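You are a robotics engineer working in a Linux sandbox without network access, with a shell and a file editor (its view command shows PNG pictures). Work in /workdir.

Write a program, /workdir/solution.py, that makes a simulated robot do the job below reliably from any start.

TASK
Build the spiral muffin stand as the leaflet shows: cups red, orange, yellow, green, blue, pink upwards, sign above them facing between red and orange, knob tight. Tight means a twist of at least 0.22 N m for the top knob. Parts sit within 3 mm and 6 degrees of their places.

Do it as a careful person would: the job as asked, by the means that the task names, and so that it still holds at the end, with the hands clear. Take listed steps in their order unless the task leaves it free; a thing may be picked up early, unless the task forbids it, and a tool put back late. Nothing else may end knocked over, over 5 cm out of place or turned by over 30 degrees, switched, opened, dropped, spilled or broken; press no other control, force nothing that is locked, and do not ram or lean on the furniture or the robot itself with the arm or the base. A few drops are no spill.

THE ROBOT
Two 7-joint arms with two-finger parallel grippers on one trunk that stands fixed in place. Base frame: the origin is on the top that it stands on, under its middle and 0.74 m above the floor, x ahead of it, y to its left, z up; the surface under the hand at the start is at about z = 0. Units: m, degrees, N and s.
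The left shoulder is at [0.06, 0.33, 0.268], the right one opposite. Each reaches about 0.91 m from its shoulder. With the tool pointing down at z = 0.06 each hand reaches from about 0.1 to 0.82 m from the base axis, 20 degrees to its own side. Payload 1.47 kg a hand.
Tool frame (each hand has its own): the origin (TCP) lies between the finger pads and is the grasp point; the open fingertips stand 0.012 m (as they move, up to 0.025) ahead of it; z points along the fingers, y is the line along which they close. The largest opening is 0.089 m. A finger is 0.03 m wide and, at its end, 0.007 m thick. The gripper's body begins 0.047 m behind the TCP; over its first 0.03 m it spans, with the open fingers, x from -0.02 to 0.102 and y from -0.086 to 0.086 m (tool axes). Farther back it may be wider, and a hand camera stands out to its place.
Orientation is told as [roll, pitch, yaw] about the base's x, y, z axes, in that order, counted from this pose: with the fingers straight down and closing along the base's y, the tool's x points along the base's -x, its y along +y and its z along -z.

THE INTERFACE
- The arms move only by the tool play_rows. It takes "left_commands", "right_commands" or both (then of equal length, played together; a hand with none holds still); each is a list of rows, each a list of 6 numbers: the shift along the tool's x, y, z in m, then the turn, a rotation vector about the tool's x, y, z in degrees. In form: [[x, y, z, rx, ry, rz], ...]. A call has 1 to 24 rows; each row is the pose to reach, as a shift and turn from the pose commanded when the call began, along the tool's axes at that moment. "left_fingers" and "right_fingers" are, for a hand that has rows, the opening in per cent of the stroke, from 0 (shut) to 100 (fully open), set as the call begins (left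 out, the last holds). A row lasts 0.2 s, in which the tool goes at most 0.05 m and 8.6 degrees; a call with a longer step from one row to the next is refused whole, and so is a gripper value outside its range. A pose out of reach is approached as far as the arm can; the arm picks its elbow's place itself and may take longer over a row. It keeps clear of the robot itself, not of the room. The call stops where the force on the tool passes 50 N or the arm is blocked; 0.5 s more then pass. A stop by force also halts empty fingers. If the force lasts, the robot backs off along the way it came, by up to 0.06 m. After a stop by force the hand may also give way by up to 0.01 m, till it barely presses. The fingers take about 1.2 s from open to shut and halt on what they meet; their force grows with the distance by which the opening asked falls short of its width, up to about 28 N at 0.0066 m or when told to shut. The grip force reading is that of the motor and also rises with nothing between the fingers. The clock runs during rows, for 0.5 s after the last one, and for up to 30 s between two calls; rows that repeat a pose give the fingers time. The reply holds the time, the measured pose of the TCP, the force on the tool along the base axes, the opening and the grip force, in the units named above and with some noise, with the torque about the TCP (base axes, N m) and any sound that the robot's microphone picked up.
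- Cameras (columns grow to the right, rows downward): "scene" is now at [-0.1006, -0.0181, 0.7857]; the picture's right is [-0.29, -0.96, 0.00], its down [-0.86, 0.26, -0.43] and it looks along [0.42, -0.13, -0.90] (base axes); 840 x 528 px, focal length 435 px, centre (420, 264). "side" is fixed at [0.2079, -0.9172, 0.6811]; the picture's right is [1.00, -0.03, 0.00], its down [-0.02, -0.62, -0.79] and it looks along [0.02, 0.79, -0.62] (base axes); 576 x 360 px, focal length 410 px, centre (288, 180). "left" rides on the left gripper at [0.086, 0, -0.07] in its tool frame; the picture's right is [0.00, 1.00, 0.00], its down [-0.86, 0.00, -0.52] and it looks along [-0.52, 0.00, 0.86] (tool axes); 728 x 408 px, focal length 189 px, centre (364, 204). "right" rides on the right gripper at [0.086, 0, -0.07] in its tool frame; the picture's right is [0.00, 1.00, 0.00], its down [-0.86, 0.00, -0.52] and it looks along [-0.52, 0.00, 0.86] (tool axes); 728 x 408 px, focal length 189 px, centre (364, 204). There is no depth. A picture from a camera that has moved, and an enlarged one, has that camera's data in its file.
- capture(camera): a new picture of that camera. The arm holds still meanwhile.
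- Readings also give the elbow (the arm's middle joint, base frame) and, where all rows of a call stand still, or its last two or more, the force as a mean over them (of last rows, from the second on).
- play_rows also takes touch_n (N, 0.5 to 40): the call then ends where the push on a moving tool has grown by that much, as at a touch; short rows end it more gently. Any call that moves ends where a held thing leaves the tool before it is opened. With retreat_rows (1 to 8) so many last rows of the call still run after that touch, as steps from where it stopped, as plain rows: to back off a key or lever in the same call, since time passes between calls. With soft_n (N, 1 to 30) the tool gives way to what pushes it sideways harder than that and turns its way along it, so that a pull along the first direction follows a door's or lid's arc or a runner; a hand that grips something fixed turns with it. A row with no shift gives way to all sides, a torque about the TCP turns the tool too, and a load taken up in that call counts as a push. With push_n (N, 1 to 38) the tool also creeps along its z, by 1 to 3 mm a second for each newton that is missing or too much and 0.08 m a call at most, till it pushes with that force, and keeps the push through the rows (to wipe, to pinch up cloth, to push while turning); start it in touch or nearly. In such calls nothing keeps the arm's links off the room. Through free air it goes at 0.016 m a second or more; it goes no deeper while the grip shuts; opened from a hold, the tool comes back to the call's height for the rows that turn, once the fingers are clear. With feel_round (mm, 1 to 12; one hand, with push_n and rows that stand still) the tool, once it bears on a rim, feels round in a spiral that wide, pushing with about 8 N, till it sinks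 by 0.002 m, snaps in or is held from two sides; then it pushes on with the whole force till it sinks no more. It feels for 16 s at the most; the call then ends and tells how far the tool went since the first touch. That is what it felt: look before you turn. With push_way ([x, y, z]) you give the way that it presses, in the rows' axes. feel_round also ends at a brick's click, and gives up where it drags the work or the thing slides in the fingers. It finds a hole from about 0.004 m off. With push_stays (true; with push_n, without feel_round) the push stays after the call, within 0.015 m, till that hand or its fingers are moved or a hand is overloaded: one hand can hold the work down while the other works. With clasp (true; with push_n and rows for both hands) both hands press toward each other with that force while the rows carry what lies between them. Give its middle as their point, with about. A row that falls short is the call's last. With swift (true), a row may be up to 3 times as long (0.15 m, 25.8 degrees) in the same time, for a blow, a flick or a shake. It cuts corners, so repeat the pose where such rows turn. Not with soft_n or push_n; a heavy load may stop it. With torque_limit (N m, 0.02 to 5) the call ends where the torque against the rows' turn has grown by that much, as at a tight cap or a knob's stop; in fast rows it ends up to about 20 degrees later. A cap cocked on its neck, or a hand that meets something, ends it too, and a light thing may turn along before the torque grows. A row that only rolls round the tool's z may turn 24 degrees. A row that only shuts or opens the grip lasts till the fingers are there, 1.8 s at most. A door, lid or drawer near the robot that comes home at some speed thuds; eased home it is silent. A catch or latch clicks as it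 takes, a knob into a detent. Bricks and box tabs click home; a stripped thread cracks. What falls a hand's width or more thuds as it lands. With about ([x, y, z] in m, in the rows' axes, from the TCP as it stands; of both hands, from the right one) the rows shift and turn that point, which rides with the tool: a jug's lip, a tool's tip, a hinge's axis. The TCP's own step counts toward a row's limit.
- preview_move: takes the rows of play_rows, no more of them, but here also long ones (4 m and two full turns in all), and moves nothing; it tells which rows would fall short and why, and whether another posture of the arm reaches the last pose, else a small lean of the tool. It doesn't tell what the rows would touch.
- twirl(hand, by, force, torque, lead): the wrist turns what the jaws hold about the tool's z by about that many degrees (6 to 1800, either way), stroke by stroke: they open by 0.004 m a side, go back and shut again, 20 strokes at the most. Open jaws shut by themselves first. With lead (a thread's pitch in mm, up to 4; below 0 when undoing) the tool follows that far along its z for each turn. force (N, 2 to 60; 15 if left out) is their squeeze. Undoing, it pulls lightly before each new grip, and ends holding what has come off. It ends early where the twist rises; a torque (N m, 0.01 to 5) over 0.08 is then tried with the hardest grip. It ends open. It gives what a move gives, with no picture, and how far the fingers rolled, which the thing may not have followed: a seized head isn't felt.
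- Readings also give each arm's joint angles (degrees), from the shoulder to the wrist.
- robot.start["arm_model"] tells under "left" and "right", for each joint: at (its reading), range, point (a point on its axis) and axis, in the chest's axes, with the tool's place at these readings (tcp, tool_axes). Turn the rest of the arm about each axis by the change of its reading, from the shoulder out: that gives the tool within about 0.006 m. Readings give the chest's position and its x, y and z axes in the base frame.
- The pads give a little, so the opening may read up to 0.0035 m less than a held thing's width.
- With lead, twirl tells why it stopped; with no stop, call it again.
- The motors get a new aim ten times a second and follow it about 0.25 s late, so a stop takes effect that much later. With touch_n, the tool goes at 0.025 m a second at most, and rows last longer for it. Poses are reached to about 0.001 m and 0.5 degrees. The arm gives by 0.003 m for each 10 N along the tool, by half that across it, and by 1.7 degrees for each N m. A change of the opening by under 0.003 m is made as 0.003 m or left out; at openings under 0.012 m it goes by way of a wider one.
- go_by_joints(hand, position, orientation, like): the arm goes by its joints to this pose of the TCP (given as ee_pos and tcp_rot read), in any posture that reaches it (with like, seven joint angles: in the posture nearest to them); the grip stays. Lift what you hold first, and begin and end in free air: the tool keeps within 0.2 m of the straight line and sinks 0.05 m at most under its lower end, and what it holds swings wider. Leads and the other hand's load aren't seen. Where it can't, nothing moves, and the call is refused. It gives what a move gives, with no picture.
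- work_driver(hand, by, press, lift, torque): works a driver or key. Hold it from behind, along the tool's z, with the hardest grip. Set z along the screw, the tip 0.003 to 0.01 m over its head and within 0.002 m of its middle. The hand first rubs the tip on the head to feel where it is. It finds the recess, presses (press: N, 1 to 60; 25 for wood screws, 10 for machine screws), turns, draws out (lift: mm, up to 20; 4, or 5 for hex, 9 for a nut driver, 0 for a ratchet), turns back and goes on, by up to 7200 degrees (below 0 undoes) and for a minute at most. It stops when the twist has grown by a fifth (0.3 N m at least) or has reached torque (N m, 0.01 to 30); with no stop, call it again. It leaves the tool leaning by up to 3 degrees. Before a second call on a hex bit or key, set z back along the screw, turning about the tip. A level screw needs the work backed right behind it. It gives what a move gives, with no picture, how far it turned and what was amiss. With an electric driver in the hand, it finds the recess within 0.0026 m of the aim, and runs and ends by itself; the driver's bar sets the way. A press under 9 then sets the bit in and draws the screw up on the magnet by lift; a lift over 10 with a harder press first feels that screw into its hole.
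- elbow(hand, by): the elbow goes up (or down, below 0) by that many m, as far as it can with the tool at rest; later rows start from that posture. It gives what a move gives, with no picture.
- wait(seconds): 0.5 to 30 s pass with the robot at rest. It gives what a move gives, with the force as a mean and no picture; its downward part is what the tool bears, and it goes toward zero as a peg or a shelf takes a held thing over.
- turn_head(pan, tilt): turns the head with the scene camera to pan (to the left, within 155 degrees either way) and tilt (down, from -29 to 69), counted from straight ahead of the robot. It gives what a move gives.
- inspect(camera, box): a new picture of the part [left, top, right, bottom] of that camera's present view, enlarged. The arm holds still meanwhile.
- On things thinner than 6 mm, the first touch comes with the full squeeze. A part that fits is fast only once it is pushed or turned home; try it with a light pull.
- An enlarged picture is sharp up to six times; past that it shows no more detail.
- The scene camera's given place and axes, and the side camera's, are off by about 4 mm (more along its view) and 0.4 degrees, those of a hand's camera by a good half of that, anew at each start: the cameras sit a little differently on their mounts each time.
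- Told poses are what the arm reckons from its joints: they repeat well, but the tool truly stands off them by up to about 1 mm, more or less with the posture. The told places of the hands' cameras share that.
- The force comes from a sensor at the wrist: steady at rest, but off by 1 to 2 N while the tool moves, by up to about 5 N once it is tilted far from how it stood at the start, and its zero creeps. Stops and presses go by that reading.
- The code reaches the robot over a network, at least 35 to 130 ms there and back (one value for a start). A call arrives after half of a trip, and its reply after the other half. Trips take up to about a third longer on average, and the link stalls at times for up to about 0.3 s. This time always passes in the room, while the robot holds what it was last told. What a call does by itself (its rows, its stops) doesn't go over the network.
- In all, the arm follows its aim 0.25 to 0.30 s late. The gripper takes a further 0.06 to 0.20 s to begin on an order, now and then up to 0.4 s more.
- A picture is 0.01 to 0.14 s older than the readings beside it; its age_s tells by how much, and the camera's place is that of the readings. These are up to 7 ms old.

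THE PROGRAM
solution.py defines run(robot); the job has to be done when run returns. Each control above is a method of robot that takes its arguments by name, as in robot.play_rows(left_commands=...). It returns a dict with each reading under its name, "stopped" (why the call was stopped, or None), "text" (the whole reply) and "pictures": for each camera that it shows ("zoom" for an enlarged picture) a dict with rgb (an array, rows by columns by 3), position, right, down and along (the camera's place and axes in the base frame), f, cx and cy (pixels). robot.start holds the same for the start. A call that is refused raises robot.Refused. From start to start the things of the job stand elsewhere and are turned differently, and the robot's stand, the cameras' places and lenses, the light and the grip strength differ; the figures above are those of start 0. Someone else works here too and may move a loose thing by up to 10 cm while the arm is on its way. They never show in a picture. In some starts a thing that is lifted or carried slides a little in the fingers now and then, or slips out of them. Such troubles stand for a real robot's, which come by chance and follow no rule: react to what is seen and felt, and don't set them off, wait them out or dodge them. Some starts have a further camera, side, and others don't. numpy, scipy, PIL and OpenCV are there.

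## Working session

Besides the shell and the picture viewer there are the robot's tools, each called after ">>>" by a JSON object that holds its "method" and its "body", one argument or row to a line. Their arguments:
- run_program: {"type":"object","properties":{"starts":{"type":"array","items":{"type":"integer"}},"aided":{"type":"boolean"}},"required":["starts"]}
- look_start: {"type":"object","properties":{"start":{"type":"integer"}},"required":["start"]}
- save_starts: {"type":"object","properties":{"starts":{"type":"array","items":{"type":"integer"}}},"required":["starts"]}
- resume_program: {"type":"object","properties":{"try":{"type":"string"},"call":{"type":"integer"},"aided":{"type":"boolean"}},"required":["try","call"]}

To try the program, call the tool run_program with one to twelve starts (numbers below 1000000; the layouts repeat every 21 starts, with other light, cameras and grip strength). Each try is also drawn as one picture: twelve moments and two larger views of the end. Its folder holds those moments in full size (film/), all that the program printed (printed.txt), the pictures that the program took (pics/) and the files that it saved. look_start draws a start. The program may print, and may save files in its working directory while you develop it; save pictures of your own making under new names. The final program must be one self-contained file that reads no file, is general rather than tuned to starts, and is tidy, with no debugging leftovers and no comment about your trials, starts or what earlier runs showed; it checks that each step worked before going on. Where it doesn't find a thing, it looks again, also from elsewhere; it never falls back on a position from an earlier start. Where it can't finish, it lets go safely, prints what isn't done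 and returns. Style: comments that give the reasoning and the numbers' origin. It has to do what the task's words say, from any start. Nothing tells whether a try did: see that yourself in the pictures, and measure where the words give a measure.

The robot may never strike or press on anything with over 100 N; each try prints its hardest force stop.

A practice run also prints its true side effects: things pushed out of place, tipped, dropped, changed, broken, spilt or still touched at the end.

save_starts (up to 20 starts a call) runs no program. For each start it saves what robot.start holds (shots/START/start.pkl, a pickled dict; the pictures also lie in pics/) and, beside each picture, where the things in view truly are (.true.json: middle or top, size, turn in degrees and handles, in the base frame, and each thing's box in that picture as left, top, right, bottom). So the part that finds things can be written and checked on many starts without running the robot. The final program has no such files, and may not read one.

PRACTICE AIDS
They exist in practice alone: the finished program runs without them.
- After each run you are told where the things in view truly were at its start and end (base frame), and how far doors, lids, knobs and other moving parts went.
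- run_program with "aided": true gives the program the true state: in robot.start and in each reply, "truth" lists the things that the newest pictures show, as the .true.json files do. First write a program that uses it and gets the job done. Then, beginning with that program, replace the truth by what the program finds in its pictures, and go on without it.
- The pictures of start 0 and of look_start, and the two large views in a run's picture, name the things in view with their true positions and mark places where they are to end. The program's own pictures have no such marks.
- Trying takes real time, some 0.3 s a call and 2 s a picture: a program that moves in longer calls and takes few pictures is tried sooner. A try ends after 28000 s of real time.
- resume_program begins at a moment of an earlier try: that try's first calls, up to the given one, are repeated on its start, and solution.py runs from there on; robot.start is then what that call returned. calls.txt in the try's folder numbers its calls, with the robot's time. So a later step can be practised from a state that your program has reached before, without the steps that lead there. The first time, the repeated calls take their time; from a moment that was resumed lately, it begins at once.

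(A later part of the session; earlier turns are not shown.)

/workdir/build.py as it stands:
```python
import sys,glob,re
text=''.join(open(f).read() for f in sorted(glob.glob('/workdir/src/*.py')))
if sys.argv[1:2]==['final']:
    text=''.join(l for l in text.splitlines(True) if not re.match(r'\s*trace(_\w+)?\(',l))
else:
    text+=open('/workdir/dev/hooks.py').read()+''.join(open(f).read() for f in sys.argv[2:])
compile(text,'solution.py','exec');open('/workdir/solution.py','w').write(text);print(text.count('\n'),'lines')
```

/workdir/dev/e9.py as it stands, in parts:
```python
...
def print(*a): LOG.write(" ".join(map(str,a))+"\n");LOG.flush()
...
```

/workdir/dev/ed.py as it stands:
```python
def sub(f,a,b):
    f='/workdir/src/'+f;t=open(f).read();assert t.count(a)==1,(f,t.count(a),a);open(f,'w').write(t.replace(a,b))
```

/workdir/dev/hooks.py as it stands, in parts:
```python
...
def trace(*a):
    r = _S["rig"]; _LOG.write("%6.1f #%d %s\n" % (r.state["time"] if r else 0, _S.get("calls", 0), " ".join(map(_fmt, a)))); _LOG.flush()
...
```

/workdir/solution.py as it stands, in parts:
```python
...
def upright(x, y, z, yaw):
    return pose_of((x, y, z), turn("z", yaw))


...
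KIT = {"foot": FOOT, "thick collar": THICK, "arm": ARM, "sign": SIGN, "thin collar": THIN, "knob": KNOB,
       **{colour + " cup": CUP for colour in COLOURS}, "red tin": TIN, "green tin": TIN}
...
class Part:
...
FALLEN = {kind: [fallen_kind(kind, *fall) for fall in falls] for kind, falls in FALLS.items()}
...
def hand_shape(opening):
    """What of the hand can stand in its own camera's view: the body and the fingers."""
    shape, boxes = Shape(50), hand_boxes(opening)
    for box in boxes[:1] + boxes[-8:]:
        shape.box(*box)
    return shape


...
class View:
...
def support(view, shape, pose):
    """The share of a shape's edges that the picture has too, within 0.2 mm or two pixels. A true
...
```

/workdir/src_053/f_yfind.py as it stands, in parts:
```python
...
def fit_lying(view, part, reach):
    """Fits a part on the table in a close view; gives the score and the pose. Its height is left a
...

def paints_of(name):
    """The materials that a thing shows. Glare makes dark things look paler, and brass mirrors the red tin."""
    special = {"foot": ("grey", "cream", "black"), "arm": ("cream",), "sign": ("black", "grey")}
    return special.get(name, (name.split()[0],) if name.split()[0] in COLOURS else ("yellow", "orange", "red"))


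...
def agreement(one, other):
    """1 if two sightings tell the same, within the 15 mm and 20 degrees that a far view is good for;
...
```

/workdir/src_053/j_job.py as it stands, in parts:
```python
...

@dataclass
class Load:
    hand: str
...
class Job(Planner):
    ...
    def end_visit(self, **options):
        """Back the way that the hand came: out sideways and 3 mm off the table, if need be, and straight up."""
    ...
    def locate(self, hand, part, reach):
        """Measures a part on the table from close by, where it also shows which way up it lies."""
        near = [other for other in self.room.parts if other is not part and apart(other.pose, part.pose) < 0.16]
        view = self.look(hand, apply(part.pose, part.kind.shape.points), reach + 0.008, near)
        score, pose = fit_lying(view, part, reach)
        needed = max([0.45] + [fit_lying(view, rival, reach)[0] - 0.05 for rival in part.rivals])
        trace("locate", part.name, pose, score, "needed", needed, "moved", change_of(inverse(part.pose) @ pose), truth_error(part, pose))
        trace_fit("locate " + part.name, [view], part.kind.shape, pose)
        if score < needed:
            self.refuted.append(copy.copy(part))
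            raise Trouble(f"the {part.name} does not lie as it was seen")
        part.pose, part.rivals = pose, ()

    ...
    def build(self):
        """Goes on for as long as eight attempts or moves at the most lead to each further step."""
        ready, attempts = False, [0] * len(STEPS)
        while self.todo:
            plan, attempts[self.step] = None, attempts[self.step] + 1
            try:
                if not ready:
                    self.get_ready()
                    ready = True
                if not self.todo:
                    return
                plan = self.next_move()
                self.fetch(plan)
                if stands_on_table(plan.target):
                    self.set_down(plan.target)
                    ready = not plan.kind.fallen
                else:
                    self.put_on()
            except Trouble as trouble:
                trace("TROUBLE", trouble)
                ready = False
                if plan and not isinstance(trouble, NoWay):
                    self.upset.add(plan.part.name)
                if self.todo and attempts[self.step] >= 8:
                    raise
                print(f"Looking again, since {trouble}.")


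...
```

```bash
cd /workdir && cat dev/ed.py && python - <<'E'
exec(open('/workdir/dev/ed.py').read())
sub('f_yfind.py','''def paints_of(name):''','''def fit_otherwise(view, part):
    """The best fit of a small part in any other way than this one: upright or fallen, pointing anywhere.
    Gives the score and the part as it would lie."""
    fits = [(0.0, part)]
    for kind in (KIT[part.name], *FALLEN[KIT[part.name]]):
        for yaw in range(0, 360 if kind.period > 60 else 1, 12):  # each fit tries the turns in between
            score, pose = fit_lying(view, Part(part.name, kind, upright(*part.pose[:2, 3], 0, yaw)), 0.012)
            fits += [(score, other) for other in [Part(part.name, kind, pose)] if agreement(part, other) < 1]
    return max(fits, key=lambda fit: fit[0])


def paints_of(name):''')
sub('f_yfind.py','''            fits += [(score, other) for other in [Part(part.name, kind, pose)] if agreement(part, other) < 1]
''','''            if agreement(part, other := Part(part.name, kind, pose)) < 1:
                fits.append((score, other))
''')
sub('j_job.py','''@dataclass
class Load:''','''class Misjudged(Trouble):
    """A close look has put right how a part lies. The hand is back in free air, and only the plan is to be redone."""


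@dataclass
class Load:''')
sub('j_job.py','''        if score < needed:
            self.refuted.append(copy.copy(part))
''','''        if part.name in self.upset and KIT[part.name].period <= 60:
            # From afar a small round part is some 20 pixels wide, too few to tell which way it has fallen.
            best, other = fit_otherwise(view, Part(part.name, part.kind, pose))
            trace("otherwise", best, other.pose, FALLEN[KIT[part.name]].index(other.kind) if other.kind.fallen else -1)
            if best > max(score, 0.45) + 0.05:
                part.kind, part.pose, part.rivals = other.kind, other.pose, ()
                self.end_visit()
                raise Misjudged(f"the {part.name} lies in another way than it seemed from afar")
        if score < needed:
            self.refuted.append(copy.copy(part))
''')
sub('j_job.py','''                trace("TROUBLE", trouble)
                ready = False
''','''                trace("TROUBLE", trouble)
                ready = isinstance(trouble, Misjudged)
''')
E
diff -r src src_053; python build.py dev && python -c "import ast;ast.parse(open('/workdir/solution.py').read())"; rm -f log.txt
```

```text
def sub(f,a,b):
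    f='/workdir/src/'+f;t=open(f).read();assert t.count(a)==1,(f,t.count(a),a);open(f,'w').write(t.replace(a,b))
diff -r src/f_yfind.py src_053/f_yfind.py
90,101d89
< def fit_otherwise(view, part):
<     """The best fit of a small part in any other way than this one: upright or fallen, pointing anywhere.
<     Gives the score and the part as it would lie."""
<     fits = [(0.0, part)]
<     for kind in (KIT[part.name], *FALLEN[KIT[part.name]]):
<         for yaw in range(0, 360 if kind.period > 60 else 1, 12):  # each fit tries the turns in between
<             score, pose = fit_lying(view, Part(part.name, kind, upright(*part.pose[:2, 3], 0, yaw)), 0.012)
<             if agreement(part, other := Part(part.name, kind, pose)) < 1:
<                 fits.append((score, other))
<     return max(fits, key=lambda fit: fit[0])
< 
< 
diff -r src/j_job.py src_053/j_job.py
14,17d13
< class Misjudged(Trouble):
<     """A close look has put right how a part lies. The hand is back in free air, and only the plan is to be redone."""
< 
< 
98,105d93
<         if part.name in self.upset and KIT[part.name].period <= 60:
<             # From afar a small round part is some 20 pixels wide, too few to tell which way it has fallen.
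<             best, other = fit_otherwise(view, Part(part.name, part.kind, pose))
<             trace("otherwise", best, other.pose, FALLEN[KIT[part.name]].index(other.kind) if other.kind.fallen else -1)
<             if best > max(score, 0.45) + 0.05:
<                 part.kind, part.pose, part.rivals = other.kind, other.pose, ()
<                 self.end_visit()
<                 raise Misjudged(f"the {part.name} lies in another way than it seemed from afar")
505c493
<                 ready = isinstance(trouble, Misjudged)
---
>                 ready = False
2371 lines
```

```bash
cd /workdir && python build.py final >/dev/null && cp solution.py /tmp/w/sol55.py && python build.py dev >/dev/null && ls -d runs/*/ | while read d; do n=$(ls $d | grep -c 'fit.*pkl'); [ $n -gt 0 ] && echo -n "$d:$n "; done | tr ' ' '\n' | tail -22 | tr '\n' ' '
cat > /tmp/w/fp.py <<'E'
import sys,glob,pickle,random,time,collections,numpy as np,cv2,os
sys.path.insert(0,'/tmp/w'); import sol55 as S
random.seed(int(sys.argv[1]))
logs=sorted(glob.glob('/workdir/runs/0[45]*/log.txt'))
files=[f for l in logs for f in glob.glob(os.path.dirname(l)+'/fit*.pkl')]
random.shuffle(files); t=time.time(); res=collections.defaultdict(list)
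def shape(n):
    if isinstance(n,str): return {**S.KIT,'post':S.POST}[n].shape
    if n[0]=='fallen': return S.FALLEN[S.KIT[n[1]]][n[2]].shape
    return S.hand_shape(float(n[1][0]) if n[1] else 0.05)
for f in files:
    if time.time()-t>55: break
    D=pickle.load(open(f,'rb'))
    if not D['tag'].startswith('locate'): continue
    name=D['tag'][7:]
    if S.KIT[name].period>60: continue
    m=D['members'][0][0]; kind=S.KIT[name] if isinstance(m,str) else S.FALLEN[S.KIT[name]][m[2]]
    key=(name.split()[-1] if 'cup' in name else name, bool(kind.fallen))
    if len(res[key])>=10: continue
    v=D['views'][0]
    V=S.View(dict(rgb=cv2.imdecode(v['rgb'],1),f=v['f'],cx=v['centre'][0]+.5,cy=v['centre'][1]+.5,position=v['pose'][:3,3],right=v['pose'][:3,0],down=v['pose'][:3,1],along=v['pose'][:3,2]),'left',wood=v['wood'])
    V.balls=v['balls']; V.blockers=[(shape(n),p) for n,p in v['blockers']]
    own=S.support(V,kind.shape,D['pose']); best,o=S.fit_otherwise(V,S.Part(name,kind,D['pose']))
    res[key].append((round(float(own),2),round(float(best),2)))
    if best>max(own,.45)+.05: print('OVERRULED',f,key,own,best)
for k,v in res.items(): print(k,v)
E
(OMP_NUM_THREADS=1 python /tmp/w/fp.py 1 & OMP_NUM_THREADS=1 python /tmp/w/fp.py 2; wait)
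```

```text
runs/041_start48/:115 runs/041_start52/:117 runs/041_start66/:124 runs/041_start70/:149 runs/042_start70/:99 runs/043_start190/:129 runs/043_start191/:117 runs/043_start193/:112 runs/043_start194/:114 runs/043_start198/:126 runs/043_start200/:117 runs/043_start202/:112 runs/043_start203/:114 runs/043_start204/:112 runs/043_start206/:119 runs/043_start208/:113 runs/043_start210/:6 runs/048_start191/:155 runs/048_start50/:149 runs/048_start56/:229 runs/048_start75/:115 runs/051_start191/:18 ('thin collar', False) [(0.98, 0.43), (0.92, 0.34), (0.96, 0.41), (0.95, 0.36), (0.96, 0.32), (0.92, 0.4), (0.94, 0.31), (0.93, 0.39), (0.94, 0.43), (0.95, 0.34)]
('thick collar', False) [(1.0, 0.34), (1.0, 0.49), (0.99, 0.49), (0.98, 0.46), (0.98, 0.42), (0.98, 0.38), (0.98, 0.5), (0.98, 0.67), (0.98, 0.41), (0.97, 0.45)]
('cup', False) [(0.97, 0.58), (0.91, 0.34), (0.98, 0.48), (0.94, 0.31), (0.95, 0.53), (0.94, 0.44), (0.93, 0.46), (0.97, 0.45), (0.87, 0.43), (1.0, 0.28)]
('knob', False) [(0.81, 0.47), (0.87, 0.56), (0.89, 0.52), (0.85, 0.54), (0.87, 0.61), (0.85, 0.57), (0.85, 0.45), (0.89, 0.54), (0.78, 0.5), (0.86, 0.56)]
('knob', False) [(0.85, 0.7), (0.76, 0.54), (0.81, 0.5), (0.82, 0.48), (0.72, 0.46), (0.85, 0.62), (0.8, 0.47), (0.88, 0.57), (0.85, 0.57), (0.74, 0.46)]
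('cup', False) [(0.93, 0.46), (0.89, 0.36), (1.0, 0.43), (1.0, 0.49), (0.99, 0.42), (0.97, 0.38), (0.99, 0.32), (0.99, 0.39), (0.93, 0.34), (0.97, 0.49)]
('thick collar', False) [(0.97, 0.52), (0.97, 0.34), (0.96, 0.43), (0.99, 0.7), (0.99, 0.39), (0.99, 0.51), (0.97, 0.42), (0.99, 0.41), (1.0, 0.49), (0.97, 0.39)]
('thin collar', False) [(0.97, 0.3), (0.97, 0.39), (0.98, 0.32), (0.94, 0.43), (0.98, 0.33), (0.92, 0.41), (0.95, 0.41), (0.95, 0.38), (0.94, 0.46), (0.98, 0.32)]
```

>>> {"method": "run_program", "body": {
  "starts": [331,328,326]
}}

```text
start 331: the program ran to its end; ended at 1249 s after 817 calls; force stops 0; side effects: none; picture: runs/055_start331/film.png
truly, at the start (base frame, m): stand foot middle [0.24, -0.221, 0.122], turned 87.0 degrees; thick collar middle [0.21, 0.032, 0.009], turned 96.0 degrees; stand arm middle [0.162, -0.064, 0.013], turned -132.0 degrees; red muffin cup middle [0.312, -0.506, 0.014], turned -77.0 degrees; stand arm middle [0.287, -0.051, 0.013], turned 63.0 degrees; orange muffin cup middle [0.472, 0.059, 0.014], turned 6.0 degrees; stand arm middle [0.383, -0.079, 0.013], turned 85.0 degrees; yellow muffin cup middle [0.472, -0.355, 0.014], turned -53.0 degrees; stand arm middle [0.494, -0.259, 0.013], turned -24.0 degrees; green muffin cup middle [0.12, 0.075, 0.014], turned 107.0 degrees; stand arm middle [0.111, -0.465, 0.013], turned -176.0 degrees; blue muffin cup middle [0.227, -0.521, 0.014], turned -102.0 degrees; stand arm middle [0.254, -0.384, 0.013], turned -156.0 degrees; pink muffin cup middle [0.282, 0.159, 0.014], turned 69.0 degrees; name sign middle [0.364, -0.395, 0.013], turned -71.0 degrees; thin collar middle [0.455, -0.106, 0.004], turned -23.0 degrees
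truly, at the end (base frame, m): stand foot middle [0.24, -0.221, 0.122], turned 87.0 degrees; thick collar middle [0.24, -0.221, 0.031], turned 147.0 degrees; stand arm middle [0.236, -0.262, 0.053], turned -96.0 degrees; red muffin cup middle [0.232, -0.305, 0.061], turned -94.0 degrees; stand arm middle [0.275, -0.243, 0.079], turned -33.0 degrees; orange muffin cup middle [0.312, -0.266, 0.087], turned -146.0 degrees; stand arm middle [0.277, -0.202, 0.104], turned 27.0 degrees; yellow muffin cup middle [0.316, -0.182, 0.113], turned -11.0 degrees; stand arm middle [0.242, -0.18, 0.13], turned 87.0 degrees; green muffin cup middle [0.244, -0.136, 0.138], turned 149.0 degrees; stand arm middle [0.206, -0.199, 0.156], turned 147.0 degrees; blue muffin cup middle [0.169, -0.174, 0.164], turned 1.0 degrees; stand arm middle [0.203, -0.24, 0.182], turned -153.0 degrees; pink muffin cup middle [0.165, -0.259, 0.19], turned -70.0 degrees; name sign middle [0.241, -0.223, 0.208], turned 27.0 degrees; thin collar middle [0.241, -0.221, 0.224], turned -34.0 degrees
Looking again, since the yellow cup does not lie as it was seen.
The knob has borne a twist of 0.34 N m.
The muffin stand is built.

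start 328: the program ran to its end; ended at 1334 s after 848 calls; force stops 0; side effects: none; picture: runs/055_start328/film.png
truly, at the start (base frame, m): stand foot middle [0.285, -0.043, 0.122], turned -83.0 degrees; thick collar middle [0.115, -0.102, 0.009], turned -44.0 degrees; stand arm middle [0.418, 0.023, 0.013], turned 88.0 degrees; red muffin cup middle [0.305, -0.363, 0.014], turned -97.0 degrees; stand arm middle [0.173, 0.125, 0.013], turned 78.0 degrees; orange muffin cup middle [0.476, 0.144, 0.014], turned -75.0 degrees; stand arm middle [0.366, 0.139, 0.013], turned -2.0 degrees; yellow muffin cup middle [0.457, -0.292, 0.014], turned -108.0 degrees; stand arm middle [0.029, -0.144, 0.013], turned 63.0 degrees; green muffin cup middle [0.205, 0.274, 0.014], turned -103.0 degrees; stand arm middle [0.491, -0.004, 0.013], turned -88.0 degrees; blue muffin cup middle [0.201, -0.338, 0.014], turned -86.0 degrees; stand arm middle [0.188, -0.221, 0.013], turned -93.0 degrees; pink muffin cup middle [0.39, 0.22, 0.014], turned -77.0 degrees; name sign middle [0.32, -0.218, 0.013], turned -56.0 degrees; thin collar middle [0.365, 0.325, 0.004], turned -108.0 degrees
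truly, at the end (base frame, m): stand foot middle [0.285, -0.043, 0.122], turned -83.0 degrees; thick collar middle [0.285, -0.043, 0.031], turned 37.0 degrees; stand arm middle [0.28, -0.002, 0.105], turned 97.0 degrees; red muffin cup middle [0.363, -0.076, 0.061], turned 107.0 degrees; stand arm middle [0.323, -0.059, 0.053], turned -23.0 degrees; orange muffin cup middle [0.353, 0.008, 0.087], turned 21.0 degrees; stand arm middle [0.318, -0.018, 0.079], turned 37.0 degrees; yellow muffin cup middle [0.275, 0.042, 0.113], turned -40.0 degrees; stand arm middle [0.29, -0.084, 0.182], turned -84.0 degrees; green muffin cup middle [0.207, -0.01, 0.138], turned -170.0 degrees; stand arm middle [0.247, -0.027, 0.13], turned 157.0 degrees; blue muffin cup middle [0.217, -0.093, 0.164], turned 85.0 degrees; stand arm middle [0.252, -0.068, 0.156], turned -144.0 degrees; pink muffin cup middle [0.295, -0.127, 0.19], turned -116.0 degrees; name sign middle [0.287, -0.042, 0.208], turned 96.0 degrees; thin collar middle [0.286, -0.043, 0.224], turned -144.0 degrees
Looking again, since the arm has missed the post.
The knob has borne a twist of 0.34 N m.
The muffin stand is built.

start 326: the program ran to its end; ended at 1536 s after 1000 calls; force stops 0; side effects: none; picture: runs/055_start326/film.png
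truly, at the start (base frame, m): stand foot middle [0.303, -0.075, 0.122], turned -90.0 degrees; thick collar middle [0.422, 0.115, 0.009], turned 172.0 degrees; stand arm middle [0.053, 0.127, 0.013], turned 66.0 degrees; red muffin cup middle [0.281, -0.311, 0.014], turned -107.0 degrees; stand arm middle [0.127, -0.151, 0.013], turned -72.0 degrees; orange muffin cup middle [0.443, 0.241, 0.014], turned -18.0 degrees; stand arm middle [0.219, 0.098, 0.013], turned 154.0 degrees; yellow muffin cup middle [0.323, -0.423, 0.014], turned -92.0 degrees; stand arm middle [0.471, -0.157, 0.013], turned -92.0 degrees; green muffin cup middle [0.157, 0.207, 0.014], turned -96.0 degrees; stand arm middle [0.136, -0.514, 0.013], turned -164.0 degrees; blue muffin cup middle [0.177, -0.378, 0.014], turned -95.0 degrees; stand arm middle [0.264, -0.223, 0.013], turned 174.0 degrees; pink muffin cup middle [0.336, 0.211, 0.014], turned -90.0 degrees; name sign middle [0.46, -0.278, 0.013], turned -111.0 degrees; thin collar middle [0.489, 0.144, 0.004], turned 51.0 degrees
truly, at the end (base frame, m): stand foot middle [0.303, -0.075, 0.122], turned -90.0 degrees; thick collar middle [0.303, -0.075, 0.031], turned 150.0 degrees; stand arm middle [0.303, -0.116, 0.182], turned -90.0 degrees; red muffin cup middle [0.376, -0.117, 0.061], turned -121.0 degrees; stand arm middle [0.267, -0.096, 0.156], turned -150.0 degrees; orange muffin cup middle [0.377, -0.032, 0.087], turned 73.0 degrees; stand arm middle [0.339, -0.054, 0.079], turned 30.0 degrees; yellow muffin cup middle [0.303, 0.01, 0.113], turned -62.0 degrees; stand arm middle [0.339, -0.096, 0.053], turned -30.0 degrees; green muffin cup middle [0.23, -0.033, 0.138], turned 55.0 degrees; stand arm middle [0.303,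 -0.033, 0.104], turned 90.0 degrees; blue muffin cup middle [0.23, -0.117, 0.164], turned 70.0 degrees; stand arm middle [0.267, -0.054, 0.13], turned 150.0 degrees; pink muffin cup middle [0.303, -0.159, 0.19], turned -165.0 degrees; name sign middle [0.305, -0.075, 0.208], turned 90.0 degrees; thin collar middle [0.303, -0.074, 0.224], turned 30.0 degrees
Looking again, since the arm does not lie as it was seen.
Looking again, since the arm slipped out of the fingers.
Looking again, since the knob slipped out of the fingers.
Looking again, since the knob slipped out of the fingers.
The knob has borne a twist of 0.34 N m.
The muffin stand is built.
```

```bash
cd /workdir && python build.py final && uptime && grep -H "END real" runs/055_*/log.txt; grep -n -E "TROUBLE|otherwise|SOUND|locate knob|PLAN knob|stock" runs/055_start326/log.txt | cut -c1-230 | tail -40; grep -n -B1 -A1 -E "otherwise" runs/055_start331/log.txt | cut -c1-200; grep -n -B22 -A6 "TROUBLE" runs/055_start328/log.txt | cut -c1-180; for d in runs/055_* runs/054_*; do echo $d $(stat -c %y $d/film.png | cut -c12-19) $(stat -c %y $d/solution.py | cut -c12-19); done
```

```text
2248 lines
 14:34:09 up 22:23,  0 users,  load average: 0.27, 0.17, 0.34
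runs/055_start326/log.txt:1535.8 #1000 END real 1984 s
runs/055_start328/log.txt:1334.0 #848 END real 1831 s
runs/055_start331/log.txt:1248.6 #817 END real 1751 s
23:  63.6 #69 stock 2 views; missing [] errors [] fallen []
68: 180.4 #132 TROUBLE the arm does not lie as it was seen
74: 213.8 #152 stock 3 views; missing [] errors [] fallen []
118: 327.0 #213 TROUBLE the arm slipped out of the fingers
122: 344.6 #229 stock 2 views; missing [] errors [] fallen []
454:1141.7 #816 PLAN knob left 2.862 <362.9 -196.2 0.0 y0.0 l0.0> grasp [-0.171 0.2962 -0.9397] back 0
459:1173.7 #829 locate knob <363.3 -195.6 0.1 y-30.0 l0.0> 0.92 needed 0.45 moved [0.05 0.72 0.08 mm 0.00 0.00 0.00] 
460:1176.8 #831 locate knob <363.4 -196.2 0.8 y-30.0 l0.0> 0.838 needed 0.45 moved [0.33 -0.41 0.73 mm 0.00 0.00 0.00] 
464:1194.5 #843 PLAN knob right 1.356 <440.0 120.0 0.0 y0.0 l0.0> grasp [0 0 -1] back 0
471:1211.7 #856 locate knob <438.8 120.1 -0.1 y-15.0 l0.0> 0.8772 needed 0.45 moved [-1.14 -0.20 -0.10 mm 0.00 0.00 0.00] 
472:1214.8 #858 locate knob <438.9 120.3 0.0 y-15.0 l0.0> 0.8522 needed 0.45 moved [0.00 0.23 0.10 mm 0.00 0.00 0.00] 
475:1220.4 #861 TROUBLE the knob slipped out of the fingers
489:1249.5 #890 stock 2 views; missing [] errors [] fallen []
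490:1249.5 #890 PLAN knob right 1.357 <439.6 124.0 0.0 y0.0 l0.0> grasp [0 0 -1] back 0
492:1259.6 #898 locate knob <439.0 123.2 -0.0 y-15.0 l0.0> 0.887 needed 0.45 moved [-0.38 -0.97 -0.03 mm 0.00 0.00 0.00] 
493:1259.6 #898 otherwise 0.5106 <445.5 125.4 0.7 y28.0 l0.0> 1
494:1264.8 #900 locate knob <439.0 123.4 0.1 y-15.0 l0.0> 0.8205 needed 0.45 moved [-0.09 0.20 0.09 mm 0.00 0.00 0.00] 
495:1264.8 #900 otherwise 0.487 <448.1 119.8 1.6 y-22.1 l0.0> 1
498:1272.7 #903 TROUBLE the knob slipped out of the fingers
512:1299.5 #931 stock 2 views; missing [] errors [] fallen []
513:1299.5 #931 PLAN knob right 1.358 <442.1 129.4 0.0 y0.0 l0.0> grasp [0 0 -1] back 0
515:1309.8 #939 locate knob <441.4 128.8 -0.2 y-15.0 l0.0> 0.8707 needed 0.4838 moved [-0.58 -0.82 -0.15 mm 0.00 0.00 0.00] 
516:1309.8 #939 otherwise 0.5338 <448.2 130.8 0.5 y25.0 l0.0> 1
517:1314.9 #941 locate knob <441.3 128.9 0.1 y-15.0 l0.0> 0.8174 needed 0.45 moved [-0.10 0.03 0.28 mm 0.00 0.00 0.00] 
518:1314.9 #941 otherwise 0.4545 <446.8 131.7 0.1 y40.4 l0.0> 0
290- 705.3 #502 locate yellow cup <525.9 -358.6 0.5 y-15.0 l0.0> 0.9966 needed 0.45 moved [0.33 0.75 0.49 mm 0.00 0.00 0.00] 
291: 705.3 #502 otherwise 0.495 <537.4 -354.7 0.0 y124.8 l0.0> 0
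292- 708.9 #504 locate yellow cup <525.9 -358.7 0.4 y-15.0 l0.0> 0.9498 needed 0.45 moved [0.09 -0.07 -0.08 mm 0.00 0.00 0.00] 
293: 708.9 #504 otherwise 0.3802 <530.8 -356.9 0.1 y-8.4 l0.0> 0
294- 715.0 #506 gripped 0.0572 27.2 [-0.1 0.1 1.5]
208- 500.1 #348    swing off left [68 41 -18 12 -37 154 -35] [66 31 -6 29 -38 149 -24]
209- 500.1 #348 route left [[66, 31, -6, 29, -38, 149, -24], [28, -58, 84, 62, 17, 136, -137], [-5, -77, 97, 110, 43, 64, -107]]
210- 505.2 #349    swing off left [57 9 17 37 -24 146 -52] [64 8 7 39 -22 145 -54]
211- 514.3 #357 locate arm <10.1 -180.7 -0.3 y63.2 l0.0> 0.8582 needed 0.45 moved [-0.76 0.46 -0.31 mm 0.00 0.00 -0.69] 
212- 516.7 #359 locate arm <10.1 -180.4 -0.4 y63.1 l0.0> 0.8592 needed 0.45 moved [0.21 0.13 -0.08 mm 0.00 0.00 -0.05] 
213- 522.1 #361 gripped 0.0295 21.3 [0 -0.1 0.3]
214- 523.5 #362 route left [[-5, -76, 98, 110, 42, 62, -106], [23, -33, 124, 20, 36, 109, -83], [19, 57, 96, 5, -17, 166, 93], [-42, 33, 100, 106, 6, 83, 87]]
215- 533.6 #366    swing off left [23 -33 124 20 36 109 -83] [24 -34 117 20 42 110 -83]
216- 533.6 #367    REFUSED swing left [23 -33 124 20 36 109 -83] [22 -10 117 16 22 123 -39]
217- 535.0 #368    swing off left [22 -21 120 18 29 116 -61] [23 -22 113 18 35 117 -62]
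218- 536.3 #369    swing off left [22 -10 117 16 22 123 -39] [26 -11 104 17 30 124 -40]
219- 536.3 #370    REFUSED swing left [22 -10 117 16 22 123 -39] [21 12 110 13 9 138 5]
220- 537.9 #371    swing off left [21 4 112 14 14 133 -10] [24 4 106 14 17 133 -11]
221- 539.0 #372    swing off left [21 12 110 13 9 138 5] [19 12 102 13 17 138 4]
222- 539.0 #373    REFUSED swing left [21 12 110 13 9 138 5] [20 35 103 9 -4 152 49]
223- 541.2 #374    swing off left [21 24 107 11 2 145 27] [20 23 101 11 7 145 26]
224- 544.9 #376    swing off left [19 57 96 5 -17 166 93] [-0 44 64 40 11 150 75]
225- 544.9 #376 route left [[0, 44, 64, 40, 11, 150, 75], [-42, 33, 100, 106, 6, 83, 87]]
226- 549.7 #381 in hand arm [-3.15 0.83 -1.18 mm -0.69 2.07 2.33] 0.6846 0.0288 
227- 552.9 #383 in hand arm [0.08 0.08 -0.19 mm -0.01 -0.10 -0.03] 0.7821 0.0288 
228- 552.9 #383 line up arm [-0.03 -0.11 0.03 mm 0.00 0.00 -0.02] 0.8935 0.9444
229- 557.4 #386   run 0.2443 [0.2 0.5 1.2] [0.03 -0.06 -0.01] touch
230: 557.4 #386 TROUBLE the arm has missed the post
231- 560.5 #388 route left [[-41, 32, 98, 105, 8, 85, 82], [-46, 35, 20, 83, 4, 102, 22], [-33, 53, 15, 63, 6, 100, 26]]
232- 572.7 #395   run 0.001329 [0.3 -0.2 0.8] [0 -0.04 -0.01] touch
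233- 575.4 #397 route left [[-32, 53, 13, 63, 7, 100, 26], [17, -59, 17, 127, 8, 98, 30]]
234- 580.4 #402 route left [[17, -60, 17, 127, 8, 98, 30], [0, -20, 0, 55, 0, 145, 0]]
235- 583.3 #403 route right [[0, -20, 0, 55, 0, 145, 0], [9, -68, 0, 131, 3, 102, -10]]
236- 587.3 #407 route right [[8, -68, 0, 131, 3, 102, -11], [0, -20, 0, 55, 0, 145, 0]]
runs/055_start326 00:00:00 13:59:50
runs/055_start328 00:00:00 13:59:48
runs/055_start331 00:00:00 13:59:52
runs/054_start321 00:00:00 13:10:24
runs/054_start322 00:00:00 13:10:51
runs/054_start323 00:00:00 13:10:27
runs/054_start324 00:00:00 13:10:24
runs/054_start325 00:00:00 13:10:48
runs/054_start326 00:00:00 13:10:51
runs/054_start328 00:00:00 13:10:27
runs/054_start329 00:00:00 13:10:07
runs/054_start330 00:00:00 13:10:06
runs/054_start331 00:00:00 13:10:06
runs/054_start394 00:00:00 13:10:07
runs/054_start416 00:00:00 13:10:50
```

```bash
cd /workdir && python build.py final && awk 'length>120{print FILENAME": "FNR}' solution.py; grep -c "trace" solution.py; python -m pyflakes solution.py 2>/dev/null | head; python -B -c "import solution; print(solution.run, solution.Misjudged.__mro__[1])" && cp solution.py solution_056.py && rm -rf src_056 && cp -r src src_056 && diff solution_053.py solution.py; ls runs | sed 's/.*start//' | sort -nu | awk '$1>330' | tr '\n' ' '
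```

```text
2248 lines
0
<function run at 0x7f97dde520c0> <class 'solution.Trouble'>
986a987,998
> def fit_otherwise(view, part):
>     """The best fit of a small part in any other way than this one: upright or fallen, pointing anywhere.
>     Gives the score and the part as it would lie."""
>     fits = [(0.0, part)]
>     for kind in (KIT[part.name], *FALLEN[KIT[part.name]]):
>         for yaw in range(0, 360 if kind.period > 60 else 1, 12):  # each fit tries the turns in between
>             score, pose = fit_lying(view, Part(part.name, kind, upright(*part.pose[:2, 3], 0, yaw)), 0.012)
>             if agreement(part, other := Part(part.name, kind, pose)) < 1:
>                 fits.append((score, other))
>     return max(fits, key=lambda fit: fit[0])
> 
> 
1750a1763,1766
> class Misjudged(Trouble):
>     """A close look has put right how a part lies. The hand is back in free air, and only the plan is to be redone."""
> 
> 
1828a1845,1851
>         if part.name in self.upset and KIT[part.name].period <= 60:
>             # From afar a small round part is some 20 pixels wide, too few to tell which way it has fallen.
>             best, other = fit_otherwise(view, Part(part.name, part.kind, pose))
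>             if best > max(score, 0.45) + 0.05:
>                 part.kind, part.pose, part.rivals = other.kind, other.pose, ()
>                 self.end_visit()
>                 raise Misjudged(f"the {part.name} lies in another way than it seemed from afar")
2206c2229
<                 ready = False
---
>                 ready = isinstance(trouble, Misjudged)
331 394 416 
```

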